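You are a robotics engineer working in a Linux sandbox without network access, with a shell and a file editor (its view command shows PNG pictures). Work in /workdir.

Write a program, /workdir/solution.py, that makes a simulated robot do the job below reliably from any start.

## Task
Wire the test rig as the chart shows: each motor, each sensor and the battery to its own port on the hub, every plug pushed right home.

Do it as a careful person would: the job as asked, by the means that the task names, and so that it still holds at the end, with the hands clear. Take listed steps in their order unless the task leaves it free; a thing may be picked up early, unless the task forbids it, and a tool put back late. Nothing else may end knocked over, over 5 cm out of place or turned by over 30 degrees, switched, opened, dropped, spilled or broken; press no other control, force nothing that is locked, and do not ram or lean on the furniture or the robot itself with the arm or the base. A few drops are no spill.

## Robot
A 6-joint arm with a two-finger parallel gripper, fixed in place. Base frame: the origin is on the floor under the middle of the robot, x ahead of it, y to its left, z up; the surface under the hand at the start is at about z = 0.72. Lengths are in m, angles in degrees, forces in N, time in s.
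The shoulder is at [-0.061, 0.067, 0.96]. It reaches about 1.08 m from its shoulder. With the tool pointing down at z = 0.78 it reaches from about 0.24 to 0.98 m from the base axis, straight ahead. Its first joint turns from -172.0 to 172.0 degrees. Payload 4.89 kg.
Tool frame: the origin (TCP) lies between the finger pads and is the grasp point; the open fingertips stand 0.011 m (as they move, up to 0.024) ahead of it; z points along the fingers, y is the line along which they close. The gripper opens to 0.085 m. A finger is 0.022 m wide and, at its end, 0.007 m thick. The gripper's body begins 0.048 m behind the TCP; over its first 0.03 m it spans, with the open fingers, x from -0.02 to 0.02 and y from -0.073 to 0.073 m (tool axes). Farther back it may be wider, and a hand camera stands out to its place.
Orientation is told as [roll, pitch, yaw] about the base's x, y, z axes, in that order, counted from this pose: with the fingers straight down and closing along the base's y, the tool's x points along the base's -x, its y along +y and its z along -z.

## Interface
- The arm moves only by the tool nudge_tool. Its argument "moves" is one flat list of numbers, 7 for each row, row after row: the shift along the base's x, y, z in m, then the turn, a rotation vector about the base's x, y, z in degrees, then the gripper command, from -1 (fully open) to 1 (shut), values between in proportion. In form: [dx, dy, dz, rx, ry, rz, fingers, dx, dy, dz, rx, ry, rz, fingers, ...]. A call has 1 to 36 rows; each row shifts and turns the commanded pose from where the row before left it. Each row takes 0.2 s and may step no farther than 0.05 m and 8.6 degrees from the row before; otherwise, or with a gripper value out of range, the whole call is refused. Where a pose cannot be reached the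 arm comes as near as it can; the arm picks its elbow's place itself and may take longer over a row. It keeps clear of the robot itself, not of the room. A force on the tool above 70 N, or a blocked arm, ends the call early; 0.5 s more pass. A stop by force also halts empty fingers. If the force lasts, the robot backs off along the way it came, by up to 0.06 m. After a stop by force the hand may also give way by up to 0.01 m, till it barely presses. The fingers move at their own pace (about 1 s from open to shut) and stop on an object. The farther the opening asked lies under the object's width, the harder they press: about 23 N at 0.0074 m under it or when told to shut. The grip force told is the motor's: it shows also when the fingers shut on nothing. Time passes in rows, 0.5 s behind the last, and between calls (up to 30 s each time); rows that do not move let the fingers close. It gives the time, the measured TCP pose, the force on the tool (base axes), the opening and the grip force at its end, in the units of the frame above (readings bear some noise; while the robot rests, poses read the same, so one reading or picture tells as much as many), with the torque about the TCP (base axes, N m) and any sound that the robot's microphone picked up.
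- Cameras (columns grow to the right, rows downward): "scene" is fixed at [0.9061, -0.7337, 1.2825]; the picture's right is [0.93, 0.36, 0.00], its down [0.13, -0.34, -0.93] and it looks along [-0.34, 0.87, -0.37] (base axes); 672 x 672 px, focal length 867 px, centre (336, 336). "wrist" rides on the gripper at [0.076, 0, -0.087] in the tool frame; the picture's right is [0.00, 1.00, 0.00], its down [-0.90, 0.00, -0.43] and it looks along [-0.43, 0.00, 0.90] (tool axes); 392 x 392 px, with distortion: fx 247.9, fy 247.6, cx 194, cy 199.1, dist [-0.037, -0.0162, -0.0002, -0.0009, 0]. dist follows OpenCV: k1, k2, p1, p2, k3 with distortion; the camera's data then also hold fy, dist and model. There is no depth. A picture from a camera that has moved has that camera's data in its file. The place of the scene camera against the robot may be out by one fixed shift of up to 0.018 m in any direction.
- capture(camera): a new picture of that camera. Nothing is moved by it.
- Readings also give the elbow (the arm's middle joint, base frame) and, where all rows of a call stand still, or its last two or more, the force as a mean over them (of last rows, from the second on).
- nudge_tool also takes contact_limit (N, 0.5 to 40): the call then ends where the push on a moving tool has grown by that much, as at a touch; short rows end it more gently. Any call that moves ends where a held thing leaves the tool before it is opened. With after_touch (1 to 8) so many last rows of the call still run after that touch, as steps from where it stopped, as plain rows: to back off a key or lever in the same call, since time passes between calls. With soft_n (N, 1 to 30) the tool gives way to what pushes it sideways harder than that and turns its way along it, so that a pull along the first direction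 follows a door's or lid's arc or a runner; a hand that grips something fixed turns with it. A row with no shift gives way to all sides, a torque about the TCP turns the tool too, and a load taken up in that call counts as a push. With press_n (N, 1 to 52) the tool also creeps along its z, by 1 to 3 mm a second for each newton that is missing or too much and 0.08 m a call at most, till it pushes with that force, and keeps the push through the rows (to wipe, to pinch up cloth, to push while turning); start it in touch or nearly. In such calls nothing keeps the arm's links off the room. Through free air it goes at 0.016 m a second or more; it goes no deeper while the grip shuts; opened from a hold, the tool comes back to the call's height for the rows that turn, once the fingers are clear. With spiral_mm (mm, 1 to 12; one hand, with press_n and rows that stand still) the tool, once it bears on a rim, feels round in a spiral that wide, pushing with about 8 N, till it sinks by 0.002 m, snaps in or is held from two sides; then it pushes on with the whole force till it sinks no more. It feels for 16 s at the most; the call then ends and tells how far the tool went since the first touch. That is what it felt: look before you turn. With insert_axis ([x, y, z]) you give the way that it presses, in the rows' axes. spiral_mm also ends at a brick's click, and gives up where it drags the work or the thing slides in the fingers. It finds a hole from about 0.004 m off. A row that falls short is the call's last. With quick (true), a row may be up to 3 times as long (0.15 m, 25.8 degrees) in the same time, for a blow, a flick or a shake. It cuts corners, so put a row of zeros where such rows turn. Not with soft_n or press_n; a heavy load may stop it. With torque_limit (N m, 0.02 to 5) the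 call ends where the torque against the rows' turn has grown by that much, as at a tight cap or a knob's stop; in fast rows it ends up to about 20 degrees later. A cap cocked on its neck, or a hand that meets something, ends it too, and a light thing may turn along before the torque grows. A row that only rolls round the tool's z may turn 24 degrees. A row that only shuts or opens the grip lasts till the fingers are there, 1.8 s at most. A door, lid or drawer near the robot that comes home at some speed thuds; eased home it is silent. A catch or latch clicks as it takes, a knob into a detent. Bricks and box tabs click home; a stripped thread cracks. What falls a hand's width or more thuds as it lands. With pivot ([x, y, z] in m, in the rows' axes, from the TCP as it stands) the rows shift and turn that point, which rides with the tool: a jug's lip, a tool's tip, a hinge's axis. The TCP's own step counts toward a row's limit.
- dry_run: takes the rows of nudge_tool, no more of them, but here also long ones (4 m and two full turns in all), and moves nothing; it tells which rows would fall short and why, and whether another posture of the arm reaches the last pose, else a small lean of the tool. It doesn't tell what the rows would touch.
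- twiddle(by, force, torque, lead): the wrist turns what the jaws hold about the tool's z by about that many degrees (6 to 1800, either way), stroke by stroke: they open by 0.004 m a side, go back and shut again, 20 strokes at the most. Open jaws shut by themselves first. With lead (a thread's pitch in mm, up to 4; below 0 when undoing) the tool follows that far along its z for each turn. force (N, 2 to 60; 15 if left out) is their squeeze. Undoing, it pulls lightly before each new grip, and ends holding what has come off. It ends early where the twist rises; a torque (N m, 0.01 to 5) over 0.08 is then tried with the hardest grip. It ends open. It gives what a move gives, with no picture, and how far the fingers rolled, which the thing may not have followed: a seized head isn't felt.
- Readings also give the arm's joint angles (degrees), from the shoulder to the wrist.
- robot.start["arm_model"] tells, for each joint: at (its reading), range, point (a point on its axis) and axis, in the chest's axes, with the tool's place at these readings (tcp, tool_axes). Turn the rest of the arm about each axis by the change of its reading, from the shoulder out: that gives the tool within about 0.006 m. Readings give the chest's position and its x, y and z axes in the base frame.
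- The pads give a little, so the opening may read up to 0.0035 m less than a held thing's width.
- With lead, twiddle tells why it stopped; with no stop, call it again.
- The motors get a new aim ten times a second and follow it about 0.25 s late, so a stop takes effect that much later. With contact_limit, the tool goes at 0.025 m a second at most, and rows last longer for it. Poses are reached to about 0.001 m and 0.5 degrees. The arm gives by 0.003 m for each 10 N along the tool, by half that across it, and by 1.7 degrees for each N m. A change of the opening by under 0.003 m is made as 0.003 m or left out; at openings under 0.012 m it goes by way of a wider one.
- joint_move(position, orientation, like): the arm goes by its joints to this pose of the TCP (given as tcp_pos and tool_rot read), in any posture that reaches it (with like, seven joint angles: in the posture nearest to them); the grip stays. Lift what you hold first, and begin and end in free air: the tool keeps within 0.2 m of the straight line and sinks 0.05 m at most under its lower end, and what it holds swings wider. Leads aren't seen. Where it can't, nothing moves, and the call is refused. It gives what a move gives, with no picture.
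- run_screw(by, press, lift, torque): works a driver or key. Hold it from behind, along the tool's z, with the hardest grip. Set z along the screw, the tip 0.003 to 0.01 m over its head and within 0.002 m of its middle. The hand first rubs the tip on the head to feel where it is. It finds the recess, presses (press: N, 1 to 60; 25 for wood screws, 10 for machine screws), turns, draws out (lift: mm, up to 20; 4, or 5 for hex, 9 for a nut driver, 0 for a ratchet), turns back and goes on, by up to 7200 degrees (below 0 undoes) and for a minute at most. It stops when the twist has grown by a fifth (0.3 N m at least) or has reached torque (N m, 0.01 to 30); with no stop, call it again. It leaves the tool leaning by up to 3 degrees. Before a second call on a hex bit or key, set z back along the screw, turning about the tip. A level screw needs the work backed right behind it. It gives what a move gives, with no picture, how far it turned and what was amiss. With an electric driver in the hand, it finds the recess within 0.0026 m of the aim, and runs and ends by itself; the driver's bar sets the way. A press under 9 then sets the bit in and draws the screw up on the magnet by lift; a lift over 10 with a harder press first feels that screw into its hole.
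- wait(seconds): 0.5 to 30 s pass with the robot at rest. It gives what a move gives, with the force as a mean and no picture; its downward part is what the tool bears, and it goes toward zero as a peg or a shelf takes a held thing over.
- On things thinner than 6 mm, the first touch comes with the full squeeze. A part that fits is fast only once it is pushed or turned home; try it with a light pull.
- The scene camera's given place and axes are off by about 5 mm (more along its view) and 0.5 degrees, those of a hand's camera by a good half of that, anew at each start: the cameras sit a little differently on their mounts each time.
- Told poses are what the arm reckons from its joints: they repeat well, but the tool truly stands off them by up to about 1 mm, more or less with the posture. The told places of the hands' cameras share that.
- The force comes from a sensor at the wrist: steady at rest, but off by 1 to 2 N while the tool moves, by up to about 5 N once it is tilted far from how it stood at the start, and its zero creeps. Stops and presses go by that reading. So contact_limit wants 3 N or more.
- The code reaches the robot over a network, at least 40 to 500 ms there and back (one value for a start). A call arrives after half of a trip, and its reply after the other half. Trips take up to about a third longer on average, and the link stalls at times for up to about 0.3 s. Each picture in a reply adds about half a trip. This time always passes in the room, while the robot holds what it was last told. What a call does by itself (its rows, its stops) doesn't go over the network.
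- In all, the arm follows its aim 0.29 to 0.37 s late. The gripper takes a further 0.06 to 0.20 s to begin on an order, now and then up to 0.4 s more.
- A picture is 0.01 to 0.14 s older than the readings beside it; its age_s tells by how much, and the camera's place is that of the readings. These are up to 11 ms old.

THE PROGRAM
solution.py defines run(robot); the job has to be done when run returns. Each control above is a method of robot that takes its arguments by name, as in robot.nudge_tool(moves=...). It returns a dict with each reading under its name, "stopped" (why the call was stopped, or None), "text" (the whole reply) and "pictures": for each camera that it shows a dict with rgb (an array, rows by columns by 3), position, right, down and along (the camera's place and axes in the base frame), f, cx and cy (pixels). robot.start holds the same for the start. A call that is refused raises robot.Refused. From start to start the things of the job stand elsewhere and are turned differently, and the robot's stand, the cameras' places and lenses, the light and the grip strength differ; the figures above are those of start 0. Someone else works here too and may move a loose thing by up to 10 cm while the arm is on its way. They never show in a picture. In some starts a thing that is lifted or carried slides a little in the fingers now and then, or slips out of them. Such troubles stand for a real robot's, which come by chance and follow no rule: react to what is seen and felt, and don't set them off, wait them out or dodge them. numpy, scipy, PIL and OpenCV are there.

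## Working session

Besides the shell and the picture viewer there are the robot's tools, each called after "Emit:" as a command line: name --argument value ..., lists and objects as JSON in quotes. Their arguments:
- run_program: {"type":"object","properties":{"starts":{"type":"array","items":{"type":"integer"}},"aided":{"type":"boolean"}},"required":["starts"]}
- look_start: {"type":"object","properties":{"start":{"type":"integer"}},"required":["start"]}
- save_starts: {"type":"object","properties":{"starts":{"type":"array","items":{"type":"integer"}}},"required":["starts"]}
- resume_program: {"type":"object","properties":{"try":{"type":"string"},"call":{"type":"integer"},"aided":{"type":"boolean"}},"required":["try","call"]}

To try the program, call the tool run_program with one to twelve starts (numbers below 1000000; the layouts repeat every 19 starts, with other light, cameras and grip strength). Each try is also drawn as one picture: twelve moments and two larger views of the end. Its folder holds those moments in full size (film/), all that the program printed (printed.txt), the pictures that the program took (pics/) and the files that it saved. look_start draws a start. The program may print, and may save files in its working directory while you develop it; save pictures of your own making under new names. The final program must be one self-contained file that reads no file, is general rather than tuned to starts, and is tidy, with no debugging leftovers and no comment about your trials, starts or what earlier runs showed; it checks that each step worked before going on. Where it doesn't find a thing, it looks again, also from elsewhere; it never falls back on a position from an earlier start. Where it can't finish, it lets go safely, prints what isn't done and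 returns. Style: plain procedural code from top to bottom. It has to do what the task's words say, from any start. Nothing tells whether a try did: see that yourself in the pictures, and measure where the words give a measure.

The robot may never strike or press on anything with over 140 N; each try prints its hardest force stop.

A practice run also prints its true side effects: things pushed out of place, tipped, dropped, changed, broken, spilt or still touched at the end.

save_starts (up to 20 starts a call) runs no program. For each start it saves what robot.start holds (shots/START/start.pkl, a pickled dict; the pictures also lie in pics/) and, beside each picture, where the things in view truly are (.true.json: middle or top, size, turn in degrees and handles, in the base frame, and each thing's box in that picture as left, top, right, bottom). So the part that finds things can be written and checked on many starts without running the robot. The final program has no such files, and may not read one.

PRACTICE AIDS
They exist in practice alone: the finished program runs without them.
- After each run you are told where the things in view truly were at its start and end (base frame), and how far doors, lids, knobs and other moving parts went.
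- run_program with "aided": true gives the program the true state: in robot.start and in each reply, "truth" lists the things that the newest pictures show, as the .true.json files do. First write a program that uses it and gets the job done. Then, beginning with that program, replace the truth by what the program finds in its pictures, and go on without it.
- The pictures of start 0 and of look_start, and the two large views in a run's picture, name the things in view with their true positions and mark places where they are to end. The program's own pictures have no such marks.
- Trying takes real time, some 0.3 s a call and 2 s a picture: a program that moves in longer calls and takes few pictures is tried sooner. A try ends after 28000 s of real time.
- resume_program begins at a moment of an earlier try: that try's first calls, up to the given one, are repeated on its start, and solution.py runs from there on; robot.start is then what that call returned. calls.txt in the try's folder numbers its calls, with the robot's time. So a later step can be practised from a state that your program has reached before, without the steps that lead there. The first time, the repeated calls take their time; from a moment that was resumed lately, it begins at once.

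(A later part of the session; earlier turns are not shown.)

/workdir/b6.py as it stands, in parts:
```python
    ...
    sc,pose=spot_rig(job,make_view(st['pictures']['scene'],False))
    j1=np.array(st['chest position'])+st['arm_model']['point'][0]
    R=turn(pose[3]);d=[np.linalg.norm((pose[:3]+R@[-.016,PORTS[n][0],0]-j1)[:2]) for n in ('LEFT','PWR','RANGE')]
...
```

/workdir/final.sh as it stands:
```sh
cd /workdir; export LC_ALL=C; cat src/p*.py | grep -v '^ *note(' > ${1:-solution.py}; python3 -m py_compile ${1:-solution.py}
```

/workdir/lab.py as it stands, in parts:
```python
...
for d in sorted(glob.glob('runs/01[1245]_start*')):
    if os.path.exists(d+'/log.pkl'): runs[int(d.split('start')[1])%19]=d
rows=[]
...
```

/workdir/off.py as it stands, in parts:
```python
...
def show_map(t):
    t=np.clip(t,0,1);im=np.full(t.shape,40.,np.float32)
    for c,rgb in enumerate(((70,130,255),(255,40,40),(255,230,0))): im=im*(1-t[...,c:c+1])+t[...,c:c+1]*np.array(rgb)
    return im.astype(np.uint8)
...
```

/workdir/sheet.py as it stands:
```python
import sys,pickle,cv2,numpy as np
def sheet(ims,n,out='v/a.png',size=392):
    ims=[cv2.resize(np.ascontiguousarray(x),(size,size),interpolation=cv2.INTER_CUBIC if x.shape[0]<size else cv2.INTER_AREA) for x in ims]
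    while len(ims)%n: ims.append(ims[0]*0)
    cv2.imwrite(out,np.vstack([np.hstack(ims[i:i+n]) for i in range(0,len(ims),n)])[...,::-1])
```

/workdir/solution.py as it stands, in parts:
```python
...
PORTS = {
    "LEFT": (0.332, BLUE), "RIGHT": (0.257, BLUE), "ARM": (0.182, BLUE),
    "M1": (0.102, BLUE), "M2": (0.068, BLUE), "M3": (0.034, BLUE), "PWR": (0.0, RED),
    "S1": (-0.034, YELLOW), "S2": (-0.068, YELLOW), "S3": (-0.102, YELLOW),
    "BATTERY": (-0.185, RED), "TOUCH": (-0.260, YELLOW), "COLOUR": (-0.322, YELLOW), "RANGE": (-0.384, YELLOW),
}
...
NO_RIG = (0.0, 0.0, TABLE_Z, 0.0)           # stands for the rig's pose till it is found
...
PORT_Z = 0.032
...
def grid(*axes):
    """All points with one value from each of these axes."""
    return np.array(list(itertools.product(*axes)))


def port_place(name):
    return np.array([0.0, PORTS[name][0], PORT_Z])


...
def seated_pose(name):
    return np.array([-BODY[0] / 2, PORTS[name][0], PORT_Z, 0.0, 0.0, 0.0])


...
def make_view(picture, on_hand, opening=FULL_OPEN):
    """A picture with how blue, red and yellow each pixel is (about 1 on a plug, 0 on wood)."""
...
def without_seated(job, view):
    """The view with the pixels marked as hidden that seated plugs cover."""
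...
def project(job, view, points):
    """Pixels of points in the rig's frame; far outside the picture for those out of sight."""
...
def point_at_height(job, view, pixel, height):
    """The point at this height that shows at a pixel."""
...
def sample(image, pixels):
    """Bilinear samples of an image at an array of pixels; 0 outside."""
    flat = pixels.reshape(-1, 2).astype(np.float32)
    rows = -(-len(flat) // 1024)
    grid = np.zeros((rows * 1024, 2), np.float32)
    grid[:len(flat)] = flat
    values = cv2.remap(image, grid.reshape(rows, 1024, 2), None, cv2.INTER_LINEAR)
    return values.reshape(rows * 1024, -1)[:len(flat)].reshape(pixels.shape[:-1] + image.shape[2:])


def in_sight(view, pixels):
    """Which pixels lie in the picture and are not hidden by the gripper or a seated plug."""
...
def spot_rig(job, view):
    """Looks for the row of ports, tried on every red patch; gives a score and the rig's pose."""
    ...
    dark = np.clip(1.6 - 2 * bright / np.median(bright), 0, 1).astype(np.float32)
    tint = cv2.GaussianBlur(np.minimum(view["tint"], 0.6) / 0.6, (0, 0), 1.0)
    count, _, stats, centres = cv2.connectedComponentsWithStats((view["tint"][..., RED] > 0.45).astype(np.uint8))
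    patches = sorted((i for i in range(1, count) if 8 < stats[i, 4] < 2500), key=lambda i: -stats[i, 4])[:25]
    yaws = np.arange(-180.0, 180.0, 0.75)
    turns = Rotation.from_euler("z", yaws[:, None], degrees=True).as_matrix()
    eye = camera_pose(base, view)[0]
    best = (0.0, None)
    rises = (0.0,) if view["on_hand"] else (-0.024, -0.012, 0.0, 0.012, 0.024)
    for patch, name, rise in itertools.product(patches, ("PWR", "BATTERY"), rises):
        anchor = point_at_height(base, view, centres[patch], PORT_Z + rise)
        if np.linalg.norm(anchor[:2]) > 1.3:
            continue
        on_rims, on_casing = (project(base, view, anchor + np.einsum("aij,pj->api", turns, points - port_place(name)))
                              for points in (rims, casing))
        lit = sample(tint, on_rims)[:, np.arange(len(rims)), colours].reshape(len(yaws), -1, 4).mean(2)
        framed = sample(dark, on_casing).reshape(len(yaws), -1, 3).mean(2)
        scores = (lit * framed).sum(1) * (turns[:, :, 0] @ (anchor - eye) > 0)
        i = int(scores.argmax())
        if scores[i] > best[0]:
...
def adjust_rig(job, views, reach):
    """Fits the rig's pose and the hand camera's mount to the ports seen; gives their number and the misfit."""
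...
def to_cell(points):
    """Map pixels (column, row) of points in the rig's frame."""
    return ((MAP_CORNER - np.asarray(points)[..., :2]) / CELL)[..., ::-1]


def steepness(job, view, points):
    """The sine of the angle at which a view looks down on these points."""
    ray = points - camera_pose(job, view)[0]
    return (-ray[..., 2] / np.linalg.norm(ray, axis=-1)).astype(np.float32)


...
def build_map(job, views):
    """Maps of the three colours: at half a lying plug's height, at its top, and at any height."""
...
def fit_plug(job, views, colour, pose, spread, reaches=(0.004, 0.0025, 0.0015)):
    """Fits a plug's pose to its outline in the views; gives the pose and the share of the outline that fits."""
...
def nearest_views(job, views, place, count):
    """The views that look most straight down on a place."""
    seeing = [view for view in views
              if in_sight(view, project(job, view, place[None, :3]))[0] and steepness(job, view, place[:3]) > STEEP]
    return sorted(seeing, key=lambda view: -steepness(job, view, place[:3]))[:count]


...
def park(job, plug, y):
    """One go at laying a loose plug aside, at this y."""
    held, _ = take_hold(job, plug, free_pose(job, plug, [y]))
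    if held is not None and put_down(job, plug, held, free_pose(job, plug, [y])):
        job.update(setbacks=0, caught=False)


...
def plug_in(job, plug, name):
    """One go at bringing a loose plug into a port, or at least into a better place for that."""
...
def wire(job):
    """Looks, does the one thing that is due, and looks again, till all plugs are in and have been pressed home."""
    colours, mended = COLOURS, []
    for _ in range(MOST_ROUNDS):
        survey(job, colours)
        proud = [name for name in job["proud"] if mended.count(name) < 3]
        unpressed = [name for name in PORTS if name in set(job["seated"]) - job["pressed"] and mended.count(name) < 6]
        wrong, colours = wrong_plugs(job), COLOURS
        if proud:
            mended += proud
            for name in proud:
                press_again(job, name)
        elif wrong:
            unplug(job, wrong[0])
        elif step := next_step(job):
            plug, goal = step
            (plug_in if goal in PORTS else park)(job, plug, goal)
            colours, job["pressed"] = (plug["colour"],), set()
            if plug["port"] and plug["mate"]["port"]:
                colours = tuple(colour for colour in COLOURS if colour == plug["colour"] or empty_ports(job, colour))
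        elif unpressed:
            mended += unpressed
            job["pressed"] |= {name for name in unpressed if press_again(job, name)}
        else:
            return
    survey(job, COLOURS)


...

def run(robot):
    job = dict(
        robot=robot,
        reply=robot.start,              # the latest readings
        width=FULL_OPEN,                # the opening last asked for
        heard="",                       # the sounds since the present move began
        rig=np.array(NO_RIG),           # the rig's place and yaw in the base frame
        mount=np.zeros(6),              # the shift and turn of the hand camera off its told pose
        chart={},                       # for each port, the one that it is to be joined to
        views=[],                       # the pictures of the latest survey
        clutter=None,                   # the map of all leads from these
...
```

```bash
cd /workdir && python3 - <<'EOF'
import glob
def sub(f,a,b,n=1):
    p=glob.glob('src/'+f+'_*.py')[0];s=open(p).read();assert s.count(a)==n,(f,a,s.count(a));open(p,'w').write(s.replace(a,b))
sub('p2','''    grid = np.zeros((rows * 1024, 2), np.float32)
    grid[:len(flat)] = flat
    values = cv2.remap(image, grid.reshape(rows, 1024, 2), None, cv2.INTER_LINEAR)
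''','''    padded = np.zeros((rows * 1024, 2), np.float32)
    padded[:len(flat)] = flat
    values = cv2.remap(image, padded.reshape(rows, 1024, 2), None, cv2.INTER_LINEAR)
''')
sub('p3','''    rises = (0.0,) if view["on_hand"] else (-0.024, -0.012, 0.0, 0.012, 0.024)
    for patch, name, rise in itertools.product(patches, ("PWR", "BATTERY"), rises):
        anchor = point_at_height(base, view, centres[patch], PORT_Z + rise)
''','''    height_errors = (0.0,) if view["on_hand"] else (-0.024, -0.012, 0.0, 0.012, 0.024)
    for patch, name, error in itertools.product(patches, ("PWR", "BATTERY"), height_errors):
        anchor = point_at_height(base, view, centres[patch], PORT_Z + error)
''')
sub('p8','''            (plug_in if goal in PORTS else park)(job, plug, goal)
''','''            if goal in PORTS:
                plug_in(job, plug, goal)
            else:
                park(job, plug, goal)
''')
sub('p8','''def run(robot):
''','''def run(robot):
    """Does the whole job and tells what, if anything, is left undone."""
''')
import pickle,numpy as np
S=set()
for d in sorted(glob.glob('runs/01[456]_start*')):
    s=pickle.load(open(d+'/log.pkl','rb'))[2]
    j=s['arm_model']; j=j['joints'] if 'joints' in j else j
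    j0=j[0] if isinstance(j,list) else list(j.values())[0]
    S.add((tuple(np.round(s['chest position'],2)+0.0),tuple(np.round(j0['point'],2)+0.0)))
print(S)
EOF
sh final.sh && md5sum solution.py && cp solution.py final_v1.py
```

```text
0d8938e6f3283594af8e8e73f4038777  solution.py
Traceback (most recent call last):
  File "<stdin>", line 34, in <module>
TypeError: list indices must be integers or slices, not str
```

```bash
cd /workdir && python3 - <<'EOF'
import glob,pickle,numpy as np,collections
S=collections.Counter()
for d in sorted(glob.glob('runs/01[456]_start*')):
    s=pickle.load(open(d+'/log.pkl','rb'))[2]
    m=s['arm_model']
    while not (isinstance(m,dict) and 'point' in m): m=m['joints'] if isinstance(m,dict) and 'joints' in m else (m[0] if isinstance(m,list) else list(m.values())[0])
    S[(tuple(map(float,np.round(s['chest position'],2)+0.0)),tuple(map(float,np.round(m['point'],2)+0.0)))]+=1
print(S)
EOF
grep -c padded solution.py; grep -c height_errors solution.py
```

```text
3
2Traceback (most recent call last):
  File "<stdin>", line 7, in <module>
TypeError: only length-1 arrays can be converted to Python scalars
```

Emit:
run_program --starts '[1906,38017,5713,76004,9508,114010,13300,152009,17118,190001]'

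```text
start 1906: the program ran to its end; ended at 2240 s after 1237 calls; force stops 0; side effects: none; picture: runs/017_start1906/film.png
truly, at the start (base frame, m): blue lead middle [0.309, 0.62, 0.723]; blue plug middle [0.423, 0.677, 0.727], turned -75.0 degrees; blue plug middle [0.436, 0.629, 0.727], turned -75.0 degrees; blue lead middle [0.378, 0.538, 0.723]; blue plug middle [0.49, 0.597, 0.727], turned -73.0 degrees; blue plug middle [0.505, 0.55, 0.727], turned -73.0 degrees; blue lead middle [0.474, 0.389, 0.724]; blue plug middle [0.533, 0.503, 0.727], turned -39.0 degrees; blue plug middle [0.573, 0.469, 0.728], turned -38.0 degrees; red lead middle [0.566, 0.431, 0.723]; red plug middle [0.598, 0.553, 0.727], turned -28.0 degrees; red plug middle [0.643, 0.53, 0.727], turned -27.0 degrees; yellow lead middle [0.625, 0.244, 0.724]; yellow plug middle [0.691, 0.352, 0.727], turned -45.0 degrees; yellow plug middle [0.726, 0.316, 0.727], turned -45.0 degrees; yellow lead middle [0.682, 0.281, 0.723]
truly, at the end (base frame, m): blue lead middle [0.48, 0.578, 0.739]; blue plug middle [0.46, 0.745, 0.752], turned -45.0 degrees; blue plug middle [0.646, 0.559, 0.752], turned -45.0 degrees; blue lead middle [0.513, 0.534, 0.737]; blue plug middle [0.513, 0.692, 0.752], turned -45.0 degrees; blue plug middle [0.67, 0.534, 0.752], turned -45.0 degrees; blue lead middle [0.51, 0.522, 0.733]; blue plug middle [0.566, 0.639, 0.752], turned -45.0 degrees; blue plug middle [0.622, 0.583, 0.752], turned -45.0 degrees; red lead middle [0.669, 0.374, 0.735]; red plug middle [0.693, 0.509, 0.752], turned -45.0 degrees; red plug middle [0.824, 0.378, 0.752], turned -45.0 degrees; yellow lead middle [0.739, 0.299, 0.733]; yellow plug middle [0.765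, 0.437, 0.752], turned -45.0 degrees; yellow plug middle [0.877, 0.325, 0.752], turned -45.0 degrees; yellow lead middle [0.751, 0.315, 0.736]
All seven leads are wired as the chart shows.

start 38017: the program ran to its end; ended at 2058 s after 1280 calls; force stops 0; side effects: none; picture: runs/017_start38017/film.png
truly, at the start (base frame, m): blue lead middle [0.213, 0.686, 0.723]; blue plug middle [0.329, 0.736, 0.727], turned -78.0 degrees; blue plug middle [0.34, 0.687, 0.727], turned -78.0 degrees; blue lead middle [0.292, 0.547, 0.723]; blue plug middle [0.391, 0.627, 0.727], turned -63.0 degrees; blue plug middle [0.414, 0.583, 0.727], turned -63.0 degrees; blue lead middle [0.371, 0.622, 0.724]; blue plug middle [0.478, 0.69, 0.727], turned -68.0 degrees; blue plug middle [0.497, 0.644, 0.727], turned -68.0 degrees; red lead middle [0.523, 0.416, 0.725]; red plug middle [0.548, 0.528, 0.727], turned -28.0 degrees; red plug middle [0.598, 0.526, 0.727], turned -28.0 degrees; yellow lead middle [0.542, 0.36, 0.723]; yellow plug middle [0.647, 0.449, 0.727], turned -52.0 degrees; yellow plug middle [0.643, 0.398, 0.727], turned -47.0 degrees; yellow lead middle [0.617, 0.211, 0.724]
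truly, at the end (base frame, m): blue lead middle [0.409, 0.649, 0.738]; blue plug middle [0.389, 0.816, 0.752], turned -45.0 degrees; blue plug middle [0.575, 0.63, 0.752], turned -46.0 degrees; blue lead middle [0.447, 0.601, 0.735]; blue plug middle [0.442, 0.763, 0.752], turned -45.0 degrees; blue plug middle [0.599, 0.606, 0.752], turned -45.0 degrees; blue lead middle [0.433, 0.599, 0.733]; blue plug middle [0.495, 0.71, 0.752], turned -45.0 degrees; blue plug middle [0.551, 0.654, 0.752], turned -45.0 degrees; red lead middle [0.607, 0.433, 0.735]; red plug middle [0.622, 0.58, 0.752], turned -45.0 degrees; red plug middle [0.753, 0.449, 0.752], turned -45.0 degrees; yellow lead middle [0.667, 0.371, 0.733]; yellow plug middle [0.694, 0.508, 0.752], turned -45.0 degrees; yellow plug middle [0.806, 0.396, 0.752], turned -45.0 degrees; yellow lead middle [0.687, 0.383, 0.739]
All seven leads are wired as the chart shows.

start 5713: the program ran to its end; ended at 2193 s after 1200 calls; force stops 0; side effects: none; picture: runs/017_start5713/film.png
truly, at the start (base frame, m): blue lead middle [0.278, 0.625, 0.723]; blue plug middle [0.342, 0.735, 0.727], turned -41.0 degrees; blue plug middle [0.379, 0.702, 0.727], turned -41.0 degrees; blue lead middle [0.344, 0.515, 0.725]; blue plug middle [0.387, 0.634, 0.728], turned -27.0 degrees; blue plug middle [0.417, 0.618, 0.727], turned -26.0 degrees; blue lead middle [0.4, 0.585, 0.723]; blue plug middle [0.468, 0.692, 0.727], turned -44.0 degrees; blue plug middle [0.505, 0.658, 0.727], turned -43.0 degrees; red lead middle [0.476, 0.419, 0.723]; red plug middle [0.547, 0.523, 0.727], turned -46.0 degrees; red plug middle [0.582, 0.486, 0.727], turned -46.0 degrees; yellow lead middle [0.546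, 0.336, 0.723]; yellow plug middle [0.603, 0.448, 0.727], turned -38.0 degrees; yellow plug middle [0.642, 0.417, 0.727], turned -38.0 degrees; yellow lead middle [0.593, 0.276, 0.723]
truly, at the end (base frame, m): blue lead middle [0.409, 0.648, 0.737]; blue plug middle [0.389, 0.816, 0.752], turned -45.0 degrees; blue plug middle [0.575, 0.63, 0.752], turned -45.0 degrees; blue lead middle [0.469, 0.601, 0.735]; blue plug middle [0.495, 0.71, 0.752], turned -45.0 degrees; blue plug middle [0.551, 0.654, 0.752], turned -45.0 degrees; blue lead middle [0.456, 0.612, 0.737]; blue plug middle [0.442, 0.763, 0.752], turned -45.0 degrees; blue plug middle [0.599, 0.605, 0.752], turned -45.0 degrees; red lead middle [0.606, 0.434, 0.735]; red plug middle [0.622, 0.58, 0.752], turned -45.0 degrees; red plug middle [0.753, 0.449, 0.752], turned -45.0 degrees; yellow lead middle [0.665, 0.373, 0.733]; yellow plug middle [0.694, 0.508, 0.752], turned -45.0 degrees; yellow plug middle [0.806, 0.396, 0.752], turned -45.0 degrees; yellow lead middle [0.681, 0.385, 0.739]
All seven leads are wired as the chart shows.

start 76004: the program ran to its end; ended at 1948 s after 1116 calls; force stops 0; side effects: none; picture: runs/017_start76004/film.png
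truly, at the start (base frame, m): blue lead middle [0.276, 0.462, 0.723]; blue plug middle [0.317, 0.582, 0.727], turned -31.0 degrees; blue plug middle [0.36, 0.556, 0.727], turned -31.0 degrees; blue lead middle [0.431, 0.492, 0.723]; blue plug middle [0.467, 0.603, 0.727], turned -12.0 degrees; blue plug middle [0.516, 0.592, 0.727], turned -12.0 degrees; blue lead middle [0.432, 0.408, 0.723]; blue plug middle [0.502, 0.514, 0.727], turned -45.0 degrees; blue plug middle [0.538, 0.479, 0.727], turned -45.0 degrees; red lead middle [0.625, 0.333, 0.723]; red plug middle [0.632, 0.466, 0.727], turned -11.0 degrees; red plug middle [0.676, 0.439, 0.727], turned -13.0 degrees; yellow lead middle [0.645, 0.209, 0.724]; yellow plug middle [0.64, 0.334, 0.728], turned -10.0 degrees; yellow plug middle [0.689, 0.325, 0.727], turned -9.0 degrees; yellow lead middle [0.595, 0.199, 0.726]
truly, at the end (base frame, m): blue lead middle [0.444, 0.542, 0.738]; blue lead middle [0.47, 0.509, 0.737]; blue lead middle [0.473, 0.488, 0.733]; red lead middle [0.642, 0.328, 0.735]; red plug middle [0.658, 0.474, 0.752], turned -45.0 degrees; red plug middle [0.789, 0.343, 0.752], turned -45.0 degrees; yellow lead middle [0.701, 0.266, 0.733]; yellow plug middle [0.73, 0.402, 0.752], turned -45.0 degrees; yellow plug middle [0.842, 0.29, 0.752], turned -45.0 degrees; yellow lead middle [0.715, 0.279, 0.739]; yellow plug middle [0.682, 0.45, 0.752], turned -45.0 degrees; yellow plug middle [0.885, 0.246, 0.752], turned -45.0 degrees; yellow lead middle [0.755, 0.252, 0.741]; yellow plug middle [0.706, 0.426, 0.752], turned -45.0 degrees; yellow plug middle [0.929, 0.202, 0.752], turned -45.0 degrees
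All seven leads are wired as the chart shows.

start 9508: the program ran to its end; ended at 2217 s after 1109 calls; force stops 0; side effects: none; picture: runs/017_start9508/film.png
truly, at the start (base frame, m): blue lead middle [0.258, 0.694, 0.723]; blue plug middle [0.368, 0.758, 0.727], turned -71.0 degrees; blue plug middle [0.384, 0.71, 0.727], turned -71.0 degrees; blue lead middle [0.391, 0.42, 0.723]; blue plug middle [0.452, 0.536, 0.727], turned -38.0 degrees; blue plug middle [0.479, 0.503, 0.728], turned -30.0 degrees; blue lead middle [0.417, 0.525, 0.723]; blue plug middle [0.521, 0.598, 0.727], turned -67.0 degrees; blue plug middle [0.541, 0.552, 0.727], turned -68.0 degrees; red lead middle [0.506, 0.44, 0.724]; red plug middle [0.6, 0.521, 0.727], turned -61.0 degrees; red plug middle [0.626, 0.478, 0.727], turned -61.0 degrees; yellow lead middle [0.547, 0.323, 0.723]; yellow plug middle [0.644, 0.402, 0.727], turned -62.0 degrees; yellow plug middle [0.667, 0.358, 0.727], turned -62.0 degrees; yellow lead middle [0.706, 0.268, 0.723]
truly, at the end (base frame, m): blue lead middle [0.444, 0.613, 0.739]; blue plug middle [0.424, 0.781, 0.752], turned -45.0 degrees; blue plug middle [0.611, 0.594, 0.752], turned -45.0 degrees; blue lead middle [0.471, 0.561, 0.733]; blue plug middle [0.53, 0.675, 0.752], turned -45.0 degrees; blue plug middle [0.587, 0.618, 0.752], turned -45.0 degrees; blue lead middle [0.478, 0.569, 0.737]; blue plug middle [0.477, 0.728, 0.752], turned -45.0 degrees; blue plug middle [0.635, 0.57, 0.752], turned -45.0 degrees; red lead middle [0.634, 0.408, 0.735]; red plug middle [0.658, 0.545, 0.752], turned -45.0 degrees; red plug middle [0.788, 0.414, 0.752], turned -45.0 degrees; yellow lead middle [0.702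, 0.336, 0.732]; yellow plug middle [0.73, 0.472, 0.752], turned -45.0 degrees; yellow plug middle [0.841, 0.361, 0.752], turned -45.0 degrees; yellow lead middle [0.721, 0.348, 0.741]
All seven leads are wired as the chart shows.

start 114010: the program ran to its end; ended at 2019 s after 1041 calls; force stops 0; side effects: none; picture: runs/017_start114010/film.png
truly, at the start (base frame, m): blue lead middle [0.276, 0.653, 0.723]; blue plug middle [0.354, 0.752, 0.727], turned -50.0 degrees; blue plug middle [0.387, 0.714, 0.727], turned -50.0 degrees; blue lead middle [0.35, 0.519, 0.723]; blue plug middle [0.427, 0.62, 0.727], turned -48.0 degrees; blue plug middle [0.46, 0.583, 0.728], turned -48.0 degrees; blue lead middle [0.469, 0.538, 0.723]; blue plug middle [0.498, 0.662, 0.727], turned -58.0 degrees; blue plug middle [0.524, 0.62, 0.727], turned -58.0 degrees; red lead middle [0.545, 0.386, 0.723]; red plug middle [0.606, 0.496, 0.727], turned -41.0 degrees; red plug middle [0.644, 0.464, 0.727], turned -41.0 degrees; yellow lead middle [0.665, 0.336, 0.723]; yellow plug middle [0.73, 0.443, 0.727], turned -43.0 degrees; yellow plug middle [0.766, 0.409, 0.727], turned -43.0 degrees; yellow lead middle [0.63, 0.217, 0.723]
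truly, at the end (base frame, m): blue lead middle [0.444, 0.613, 0.738]; blue plug middle [0.424, 0.781, 0.752], turned -45.0 degrees; blue plug middle [0.611, 0.594, 0.752], turned -45.0 degrees; blue lead middle [0.473, 0.559, 0.734]; blue plug middle [0.53, 0.675, 0.752], turned -45.0 degrees; blue plug middle [0.587, 0.618, 0.752], turned -45.0 degrees; blue lead middle [0.503, 0.561, 0.735]; blue plug middle [0.477, 0.728, 0.752], turned -45.0 degrees; blue plug middle [0.635, 0.57, 0.752], turned -45.0 degrees; red lead middle [0.642, 0.398, 0.735]; red plug middle [0.658, 0.545, 0.752], turned -45.0 degrees; red plug middle [0.789, 0.414, 0.752], turned -45.0 degrees; yellow lead middle [0.701, 0.337, 0.733]; yellow plug middle [0.73, 0.472, 0.752], turned -45.0 degrees; yellow plug middle [0.842, 0.361, 0.752], turned -45.0 degrees; yellow lead middle [0.717, 0.349, 0.739]
All seven leads are wired as the chart shows.

start 13300: the program ran to its end; ended at 2262 s after 1270 calls; force stops 0; side effects: none; picture: runs/017_start13300/film.png
truly, at the start (base frame, m): blue lead middle [0.256, 0.482, 0.723]; blue plug middle [0.284, 0.605, 0.727], turned -24.0 degrees; blue plug middle [0.33, 0.585, 0.727], turned -24.0 degrees; blue lead middle [0.336, 0.407, 0.723]; blue plug middle [0.394, 0.52, 0.727], turned -39.0 degrees; blue plug middle [0.433, 0.489, 0.727], turned -39.0 degrees; blue lead middle [0.379, 0.288, 0.725]; blue plug middle [0.435, 0.407, 0.727], turned -36.0 degrees; blue plug middle [0.469, 0.371, 0.727], turned -39.0 degrees; red lead middle [0.433, 0.375, 0.728]; red plug middle [0.539, 0.439, 0.727], turned -72.0 degrees; red plug middle [0.555, 0.392, 0.727], turned -71.0 degrees; yellow lead middle [0.44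, 0.232, 0.724]; yellow plug middle [0.533, 0.315, 0.727], turned -60.0 degrees; yellow plug middle [0.559, 0.272, 0.727], turned -61.0 degrees; yellow lead middle [0.668, 0.118, 0.725]
truly, at the end (base frame, m): blue lead middle [0.373, 0.472, 0.738]; blue plug middle [0.353, 0.639, 0.752], turned -45.0 degrees; blue plug middle [0.54, 0.453, 0.752], turned -45.0 degrees; blue lead middle [0.406, 0.429, 0.735]; blue plug middle [0.406, 0.586, 0.752], turned -45.0 degrees; blue plug middle [0.564, 0.429, 0.752], turned -45.0 degrees; blue lead middle [0.402, 0.423, 0.733]; blue plug middle [0.459, 0.533, 0.752], turned -45.0 degrees; blue plug middle [0.516, 0.477, 0.752], turned -45.0 degrees; red lead middle [0.56, 0.273, 0.737]; red plug middle [0.587, 0.403, 0.752], turned -45.0 degrees; red plug middle [0.718, 0.273, 0.752], turned -45.0 degrees; yellow lead middle [0.628, 0.198, 0.733]; yellow plug middle [0.659, 0.331, 0.752], turned -45.0 degrees; yellow plug middle [0.771, 0.219, 0.752], turned -45.0 degrees; yellow lead middle [0.685, 0.177, 0.74]
All seven leads are wired as the chart shows.

start 152009: the program ran to its end; ended at 2128 s after 1127 calls; force stops 0; side effects: none; picture: runs/017_start152009/film.png
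truly, at the start (base frame, m): blue lead middle [0.263, 0.581, 0.724]; blue plug middle [0.379, 0.632, 0.727], turned -78.0 degrees; blue plug middle [0.39, 0.583, 0.728], turned -78.0 degrees; blue lead middle [0.38, 0.573, 0.723]; blue plug middle [0.499, 0.619, 0.727], turned -80.0 degrees; blue plug middle [0.507, 0.57, 0.727], turned -80.0 degrees; blue lead middle [0.438, 0.459, 0.723]; blue plug middle [0.547, 0.526, 0.727], turned -59.0 degrees; blue plug middle [0.552, 0.498, 0.727], turned -60.0 degrees; red lead middle [0.554, 0.427, 0.723]; red plug middle [0.657, 0.499, 0.727], turned -65.0 degrees; red plug middle [0.678, 0.453, 0.727], turned -68.0 degrees; yellow lead middle [0.658, 0.224, 0.723]; yellow plug middle [0.679, 0.347, 0.727], turned -21.0 degrees; yellow plug middle [0.726, 0.329, 0.727], turned -21.0 degrees; yellow lead middle [0.679, 0.324, 0.728]
truly, at the end (base frame, m): blue lead middle [0.479, 0.578, 0.738]; blue plug middle [0.459, 0.745, 0.751], turned -45.0 degrees; blue plug middle [0.646, 0.559, 0.752], turned -45.0 degrees; blue lead middle [0.513, 0.534, 0.737]; blue plug middle [0.513, 0.692, 0.752], turned -45.0 degrees; blue plug middle [0.67, 0.535, 0.752], turned -46.0 degrees; blue lead middle [0.51, 0.522, 0.733]; blue plug middle [0.566, 0.639, 0.752], turned -45.0 degrees; blue plug middle [0.622, 0.583, 0.752], turned -45.0 degrees; red lead middle [0.677, 0.363, 0.735]; red plug middle [0.693, 0.509, 0.752], turned -45.0 degrees; red plug middle [0.824, 0.378, 0.752], turned -45.0 degrees; yellow lead middle [0.736, 0.302, 0.733]; yellow plug middle [0.765, 0.437, 0.752], turned -45.0 degrees; yellow plug middle [0.877, 0.325, 0.752], turned -45.0 degrees; yellow lead middle [0.75, 0.314, 0.741]
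All seven leads are wired as the chart shows.

start 17118: the program ran to its end; ended at 1929 s after 1162 calls; force stops 0; side effects: none; picture: runs/017_start17118/film.png
truly, at the start (base frame, m): blue lead middle [0.285, 0.572, 0.723]; blue plug middle [0.367, 0.665, 0.727], turned -47.0 degrees; blue plug middle [0.4, 0.63, 0.727], turned -57.0 degrees; blue lead middle [0.338, 0.512, 0.723]; blue plug middle [0.445, 0.58, 0.727], turned -66.0 degrees; blue plug middle [0.463, 0.533, 0.727], turned -70.0 degrees; blue lead middle [0.411, 0.303, 0.723]; blue plug middle [0.468, 0.417, 0.727], turned -37.0 degrees; blue plug middle [0.507, 0.387, 0.727], turned -37.0 degrees; red lead middle [0.536, 0.391, 0.723]; red plug middle [0.497, 0.501, 0.727], turned -48.0 degrees; red plug middle [0.531, 0.464, 0.727], turned -48.0 degrees; yellow lead middle [0.564, 0.197, 0.723]; yellow plug middle [0.604, 0.316, 0.727], turned -30.0 degrees; yellow plug middle [0.647, 0.291, 0.727], turned -30.0 degrees; yellow lead middle [0.693, 0.148, 0.723]
truly, at the end (base frame, m): blue lead middle [0.409, 0.507, 0.739]; blue plug middle [0.389, 0.675, 0.752], turned -45.0 degrees; blue plug middle [0.575, 0.488, 0.752], turned -45.0 degrees; blue lead middle [0.442, 0.464, 0.737]; blue plug middle [0.442, 0.622, 0.752], turned -45.0 degrees; blue plug middle [0.599, 0.464, 0.752], turned -45.0 degrees; blue lead middle [0.439, 0.452, 0.733]; blue plug middle [0.495, 0.569, 0.752], turned -45.0 degrees; blue plug middle [0.551, 0.512, 0.752], turned -45.0 degrees; red lead middle [0.648, 0.28, 0.735]; red plug middle [0.622, 0.439, 0.752], turned -45.0 degrees; red plug middle [0.753, 0.308, 0.752], turned -45.0 degrees; yellow lead middle [0.673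, 0.225, 0.733]; yellow plug middle [0.694, 0.367, 0.752], turned -45.0 degrees; yellow plug middle [0.806, 0.255, 0.752], turned -45.0 degrees; yellow lead middle [0.677, 0.248, 0.738]
All seven leads are wired as the chart shows.

start 190001: the program ran to its end; ended at 1812 s after 1117 calls; force stops 0; side effects: none; picture: runs/017_start190001/film.png
truly, at the start (base frame, m): blue lead middle [0.516, 0.11, 0.723]; blue plug middle [0.643, 0.121, 0.728], turned -97.0 degrees; blue plug middle [0.637, 0.071, 0.727], turned -97.0 degrees; blue lead middle [0.668, 0.101, 0.723]; blue plug middle [0.787, 0.058, 0.727], turned -121.0 degrees; blue plug middle [0.762, 0.015, 0.727], turned -121.0 degrees; blue lead middle [0.6, -0.067, 0.723]; blue plug middle [0.726, -0.049, 0.727], turned -93.0 degrees; blue plug middle [0.723, -0.099, 0.727], turned -93.0 degrees; red lead middle [0.573, -0.24, 0.723]; red plug middle [0.673, -0.163, 0.727], turned -64.0 degrees; red plug middle [0.695, -0.208, 0.727], turned -64.0 degrees; yellow lead middle [0.614, -0.337, 0.725]; yellow plug middle [0.718, -0.271, 0.727], turned -68.0 degrees; yellow plug middle [0.739, -0.315, 0.727], turned -72.0 degrees; yellow lead middle [0.599, -0.385, 0.723]
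truly, at the end (base frame, m): blue lead middle [0.698, 0.019, 0.738]; blue plug middle [0.802, 0.152, 0.752], turned -90.0 degrees; blue plug middle [0.802, -0.112, 0.752], turned -90.0 degrees; blue lead middle [0.69, -0.035, 0.737]; blue plug middle [0.802, 0.077, 0.752], turned -90.0 degrees; blue plug middle [0.802, -0.146, 0.752], turned -90.0 degrees; blue lead middle [0.68, -0.042, 0.733]; blue plug middle [0.802, 0.002, 0.752], turned -90.0 degrees; blue plug middle [0.802, -0.078, 0.752], turned -90.0 degrees; red lead middle [0.686, -0.273, 0.735]; red plug middle [0.8, -0.18, 0.752], turned -90.0 degrees; red plug middle [0.8, -0.365, 0.752], turned -90.0 degrees; yellow lead middle [0.684, -0.358, 0.733]; yellow plug middle [0.8, -0.282, 0.752], turned -90.0 degrees; yellow plug middle [0.8, -0.44, 0.752], turned -90.0 degrees; yellow lead middle [0.703, -0.359, 0.739]
All seven leads are wired as the chart shows.
```

```bash
cd /workdir; d=runs/017_start1906; ls $d; ls $d/pics | tail -4; ls $d/pics | wc -l; ls $d/film; tail -4 $d/calls.txt | cut -c1-250; cat $d/pics/$(ls $d/pics | grep json | tail -1) | head -c 900; echo; cat $d/printed.txt
```

```text
calls.txt
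film
film.png
pics
printed.txt
solution.py
996_wrist.json
996_wrist.png
998_wrist.json
998_wrist.png
754
00_0s.png
01_50s.png
02_114s.png
03_212s.png
04_337s.png
05_519s.png
06_759s.png
07_939s.png
08_1180s.png
09_1540s.png
10_1906s.png
11_2240s.png
1234 2223.1 s capture
1235 2225.4 s nudge_tool
1236 2225.6 s capture
1237 2240.1 s nudge_tool
{"position": [0.365, 0.3957, 0.998], "right": [-0.7058, 0.7084, -0.0], "down": [0.6397, 0.6373, 0.4297], "along": [0.3045, 0.3032, -0.903], "f": 247.9, "cx": 194.0, "cy": 199.1, "fy": 247.6, "dist": [-0.037, -0.0162, -0.0002, -0.0009, 0], "model": "radial", "age_s": 0.103}
All seven leads are wired as the chart shows.
```

View /workdir/runs/017_start13300/film.png

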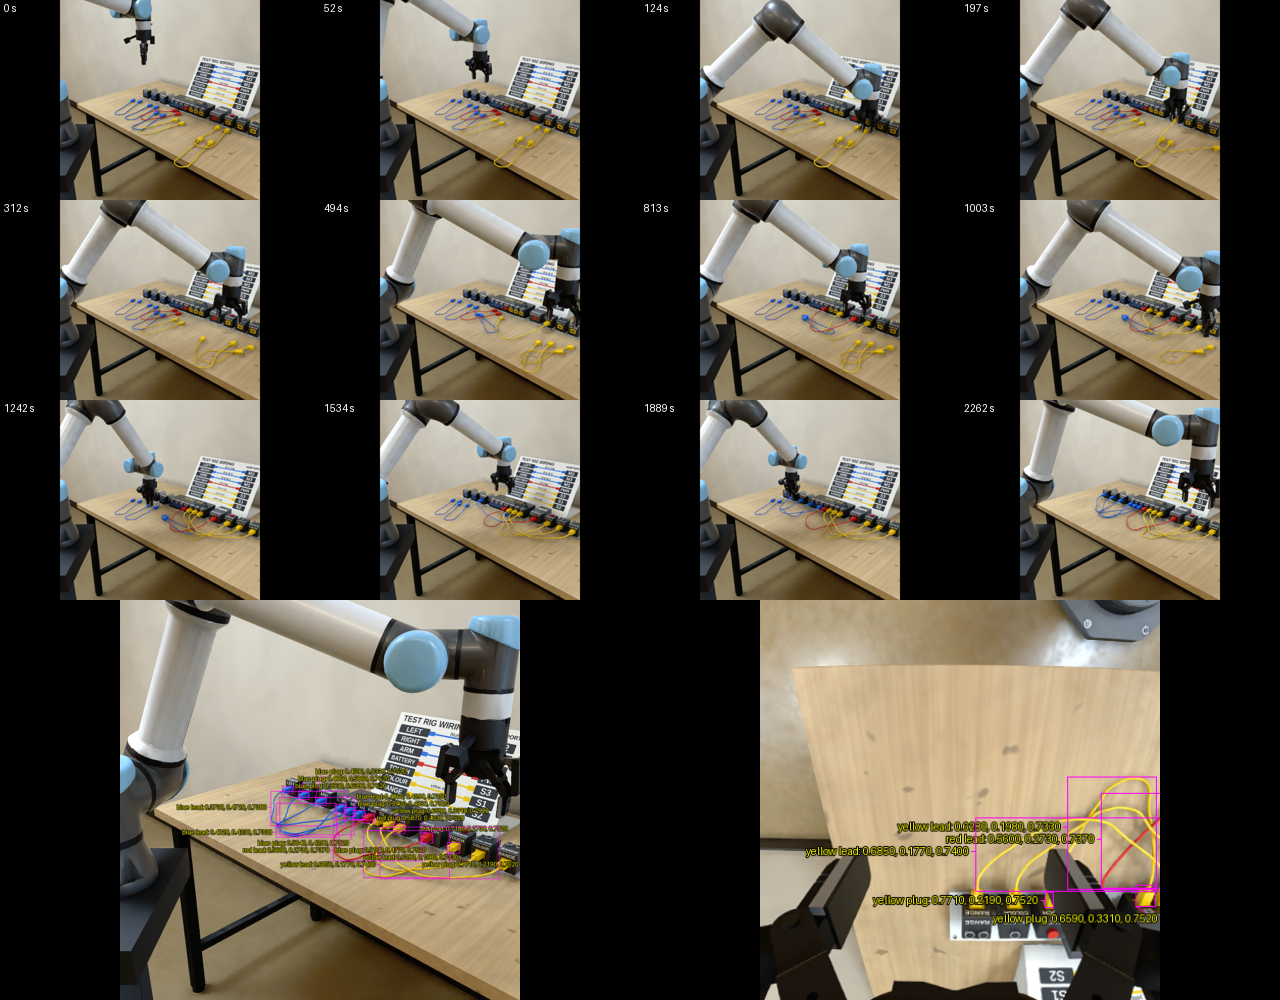

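```bash
cd /workdir && cat > chk.py <<'EOF'
exec(open('off.py').read())
import json
from PIL import Image
def load(f):
    j=json.load(open(f[:-4]+'.json'));j['rgb']=np.array(Image.open(f).convert('RGB'));return make_view(j,'wrist' in f)
out=[]
for d in sys.argv[1:]:
    F=sorted(glob.glob(d+'/pics/*_wrist.png'),key=lambda f:int(os.path.basename(f).split('_')[0]))
    N=[int(os.path.basename(f).split('_')[0]) for f in F]
    calls=[l.split() for l in open(d+'/calls.txt') if l[0].isdigit()];cap=[int(c[0]) for c in calls if c[-1]=='capture']
    F=[f for f,n in zip(F,N) if n in cap];N=[n for n in N if n in cap]
    job=dict(rig=np.array(NO_RIG),mount=np.zeros(6),seated=list(PORTS),plugs={})
    V=[load(f) for f in F[:16]];job['rig']=spot_rig(job,V[0])[1];adjust_rig(job,V[:1],0.012);adjust_rig(job,V,0.008);cal=adjust_rig(job,V,0.004)
    k=len(N)-1
    while N[k]-N[k-1]==2: k-=1
    V=[load(f) for f in F[k:]]
    gaps=[]
    for n,(_,c) in PORTS.items():
        home=seated_pose(n);p,s=fit_plug(job,nearest_views(job,V,home,3),c,home,(0.003,0.0006,0.0004,1.5,1.5,1.0));gaps.append((home[0]-p[0])*1e3 if s>0.4 else np.nan)
    print(d[5:],cal[0],len(V),'stand-out mm',np.round(gaps,1))
    im=show_map(build_map(job,[without_seated(job,v) for v in V])['above'])[0:260,230:1030].copy()
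    x,y=np.mgrid[0.03:-0.045:-0.001,0.37:-0.43:-0.001];P=np.dstack([x,y,0*x+0.0395])[:75,:800];best=np.zeros(P.shape[:2])
    for v in V:
        px=project(job,v,P);w=in_sight(v,px)*steepness(job,v,P);m=w>best;im[:75][m]=sample(v['rgb'],px)[m];best=np.maximum(best,w)
    for n in PORTS: cv2.putText(im,n[:3],(int(to_cell(port_place(n))[0])-242,12),0,0.4,(0,255,0),1)
    cv2.putText(im,d[5:],(5,252),0,0.6,(255,255,255),1);im[-1]=200;im[:,-1]=200;out.append(im)
if len(out)%2: out.append(out[0]*0)
cv2.imwrite('v/a.png',np.vstack([np.hstack(out[i:i+2]) for i in range(0,len(out),2)])[...,::-1])
EOF
python3 chk.py runs/017_start*; for d in runs/017_start*; do cmp $d/solution.py solution.py; done; head -3 runs/017_start1906/calls.txt; cut -d' ' -f4- runs/017_start*/calls.txt | sort | uniq -c | sort -rn | head -20
```

```text
017_start114010 37 2 stand-out mm [ nan -1.7 -1.6 -1.7  nan  nan  nan  nan  nan  nan  nan  nan  nan  nan]
017_start13300 31 6 stand-out mm [ nan  nan -1.  -0.7  nan  nan  nan  nan  nan  nan  nan  nan  nan  nan]
017_start152009 33 1 stand-out mm [nan nan nan nan nan nan nan nan nan nan nan nan nan nan]
017_start17118 30 1 stand-out mm [ nan -3.6  nan  nan  nan  nan  nan  nan  nan  nan  nan  nan  nan  nan]
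017_start190001 37 1 stand-out mm [nan nan nan nan nan nan nan nan nan nan nan nan nan nan]
017_start1906 32 3 stand-out mm [ nan -0.9 -0.6 -0.3  nan  nan  nan  nan  nan  nan  nan  nan  nan  nan]
017_start38017 24 1 stand-out mm [ nan  nan  nan  nan -3.3  nan  nan  nan  nan  nan  nan  nan  nan  nan]
017_start5713 29 2 stand-out mm [nan nan nan nan nan nan nan nan nan nan nan nan nan nan]
017_start76004 29 1 stand-out mm [ nan  nan -0.1  nan  nan  nan  nan  nan  nan  nan  nan  nan  nan  nan]
017_start9508 30 4 stand-out mm [ nan -1.9 -1.9 -1.9  nan  nan  nan  nan  nan  nan  nan  nan  nan  nan]
1 4.5 s nudge_tool
2 6.2 s nudge_tool
3 6.5 s capture
   8171 nudge_tool
   3488 capture
```

View /workdir/v/a.png

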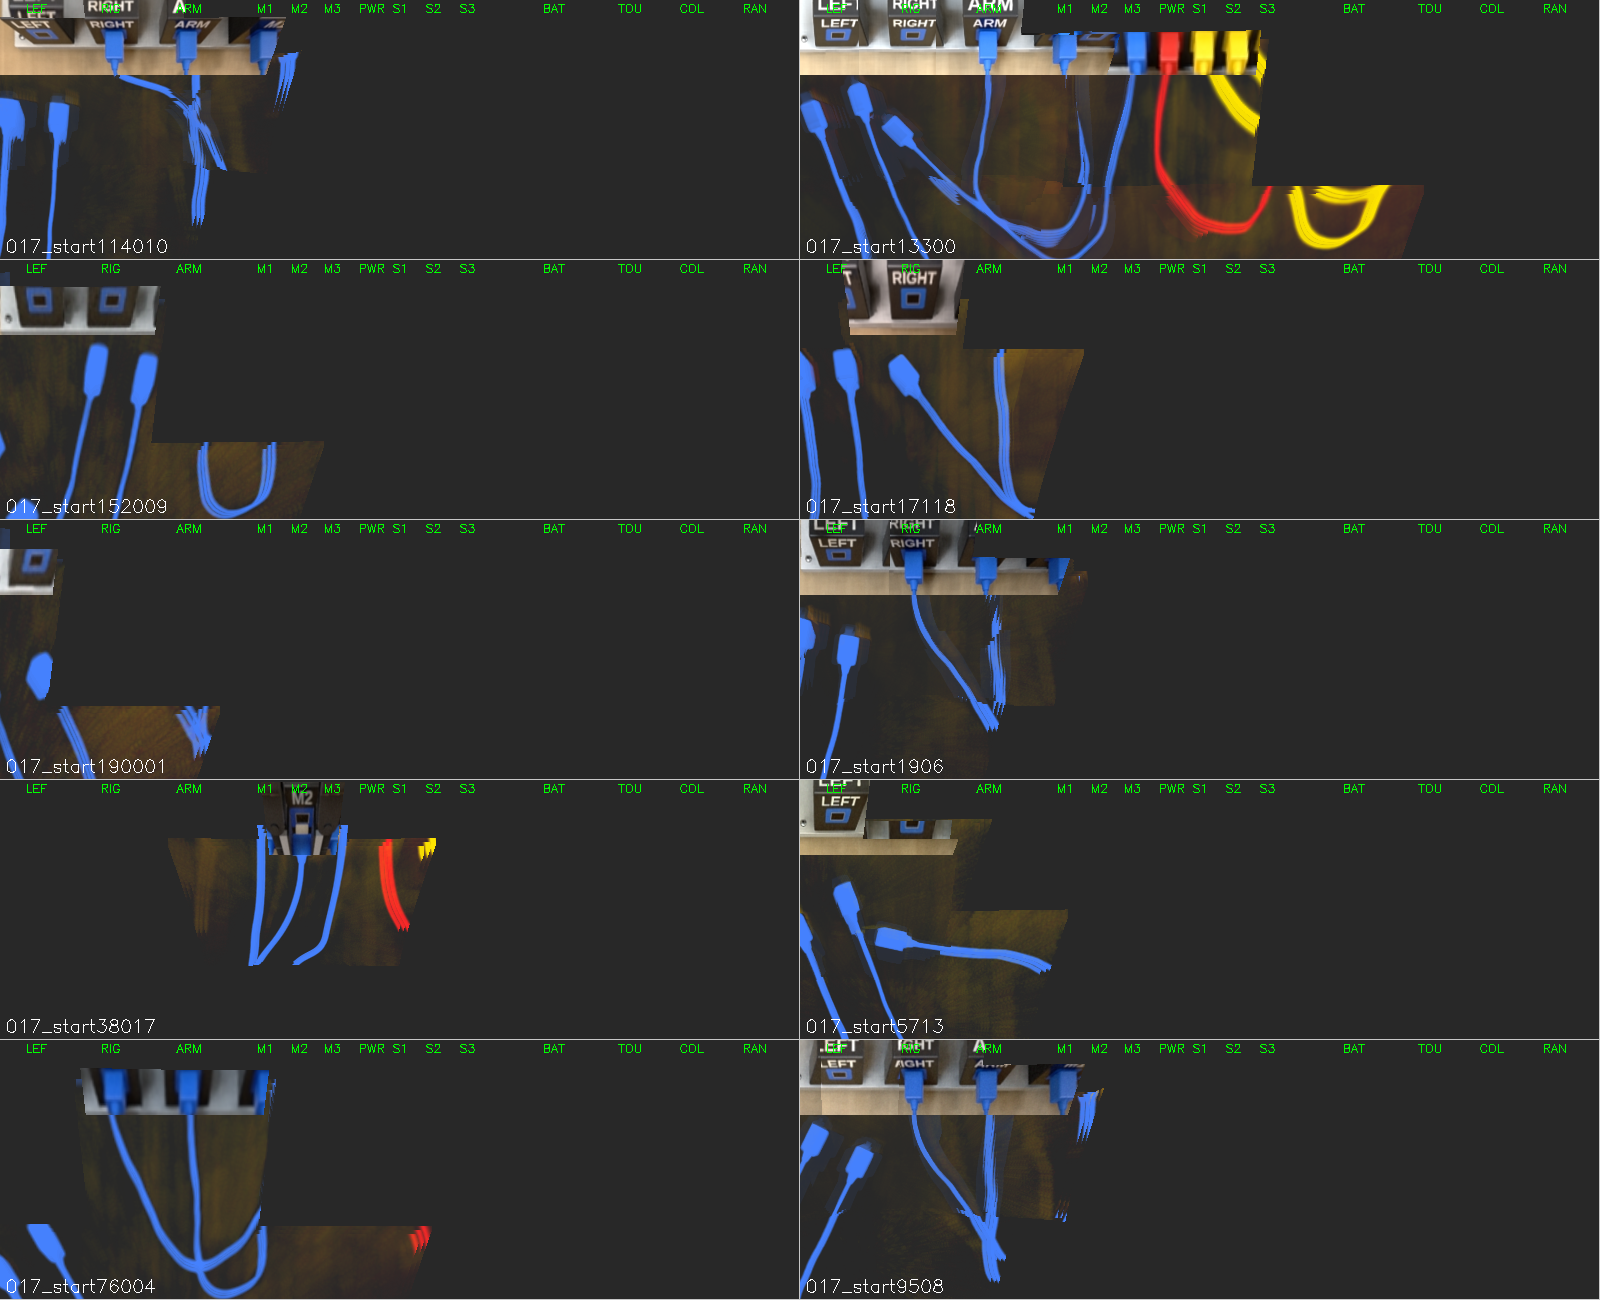

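```bash
cd /workdir && d=runs/017_start1906; ls $d/pics | sort -n | tail -4; grep -c capture $d/calls.txt; ls $d/pics/*.png | wc -l;  ls $d/pics | sort -n | head -8; grep capture $d/calls.txt | tail -3; ls $d/pics | grep -v '^[0-9][0-9][0-9]_' | head -5
```

```text
1302_wrist.json
1302_wrist.png
1305_wrist.json
1305_wrist.png
375
377
000_scene.json
000_scene.png
000_wrist.json
000_wrist.png
004_wrist.json
004_wrist.png
006_wrist.json
006_wrist.png
1232 2220.6 s capture
1234 2223.1 s capture
1236 2225.6 s capture
1000_wrist.json
1000_wrist.png
1002_wrist.json
1002_wrist.png
1004_wrist.json
```

```bash
cd /workdir && python3 - <<'EOF'
s=open('chk.py').read()
a=s.index("    calls=[");b=s.index("    job=dict")
s=s[:a]+"    F,N=F[1:],N[1:]\n"+s[b:]
s=s.replace("while N[k]-N[k-1]==2: k-=1","while N[k]-N[k-1]<=4: k-=1")
open('chk.py','w').write(s)
EOF
python3 chk.py runs/017_start*
```

```text
017_start114010 53 10 stand-out mm [-1.  -0.8 -1.  -1.  -0.4 -0.9 -0.7 -0.6 -0.8 -0.8 -1.1 -1.1 -0.8 -1.2]
017_start13300 52 10 stand-out mm [-0.9 -0.8 -0.8 -1.2 -0.6 -1.  -0.7 -0.7 -0.7 -0.7 -1.  -1.4 -1.  -1.6]
017_start152009 52 10 stand-out mm [-0.5 -0.4 -0.5 -0.8 -0.3 -0.7 -0.6 -0.5 -0.8 -0.4 -0.7 -1.9 -0.8 -0.9]
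017_start17118 51 10 stand-out mm [-0.6 -0.3 -0.6 -0.8 -0.1 -0.5 -0.4 -0.4 -0.7 -0.5 -0.9 -0.9 -0.8 -1.1]
017_start190001 53 10 stand-out mm [-0.4 -0.4 -0.6 -0.8 -0.3 -0.5 -0.5 -0.4 -0.8 -0.5 -1.  -2.  -1.3 -1.1]
017_start1906 54 10 stand-out mm [-1.1 -0.9 -0.9 -1.1 -0.7 -0.8 -0.6 -0.5 -0.9 -0.9 -1.1 -1.7 -1.3 -1.3]
017_start38017 50 10 stand-out mm [-1.  -0.6 -1.  -1.4 -0.5 -1.  -0.7 -0.7 -1.1 -1.1 -1.2 -1.4 -1.  -1.6]
017_start5713 49 10 stand-out mm [-1.3 -0.9 -1.  -1.2 -0.8 -1.  -0.9 -0.9 -1.3 -0.9 -1.3 -1.2 -1.  -1.3]
017_start76004 51 10 stand-out mm [-0.8 -0.5 -0.5 -0.6 -0.1 -0.5 -0.2 -0.4 -0.4 -0.4 -0.7 -0.8 -0.7 -1.1]
017_start9508 53 10 stand-out mm [-1.1 -0.9 -1.1 -1.5 -0.7 -1.2 -0.8 -0.9 -1.3 -1.1 -1.3 -1.7 -1.2 -1.5]
```

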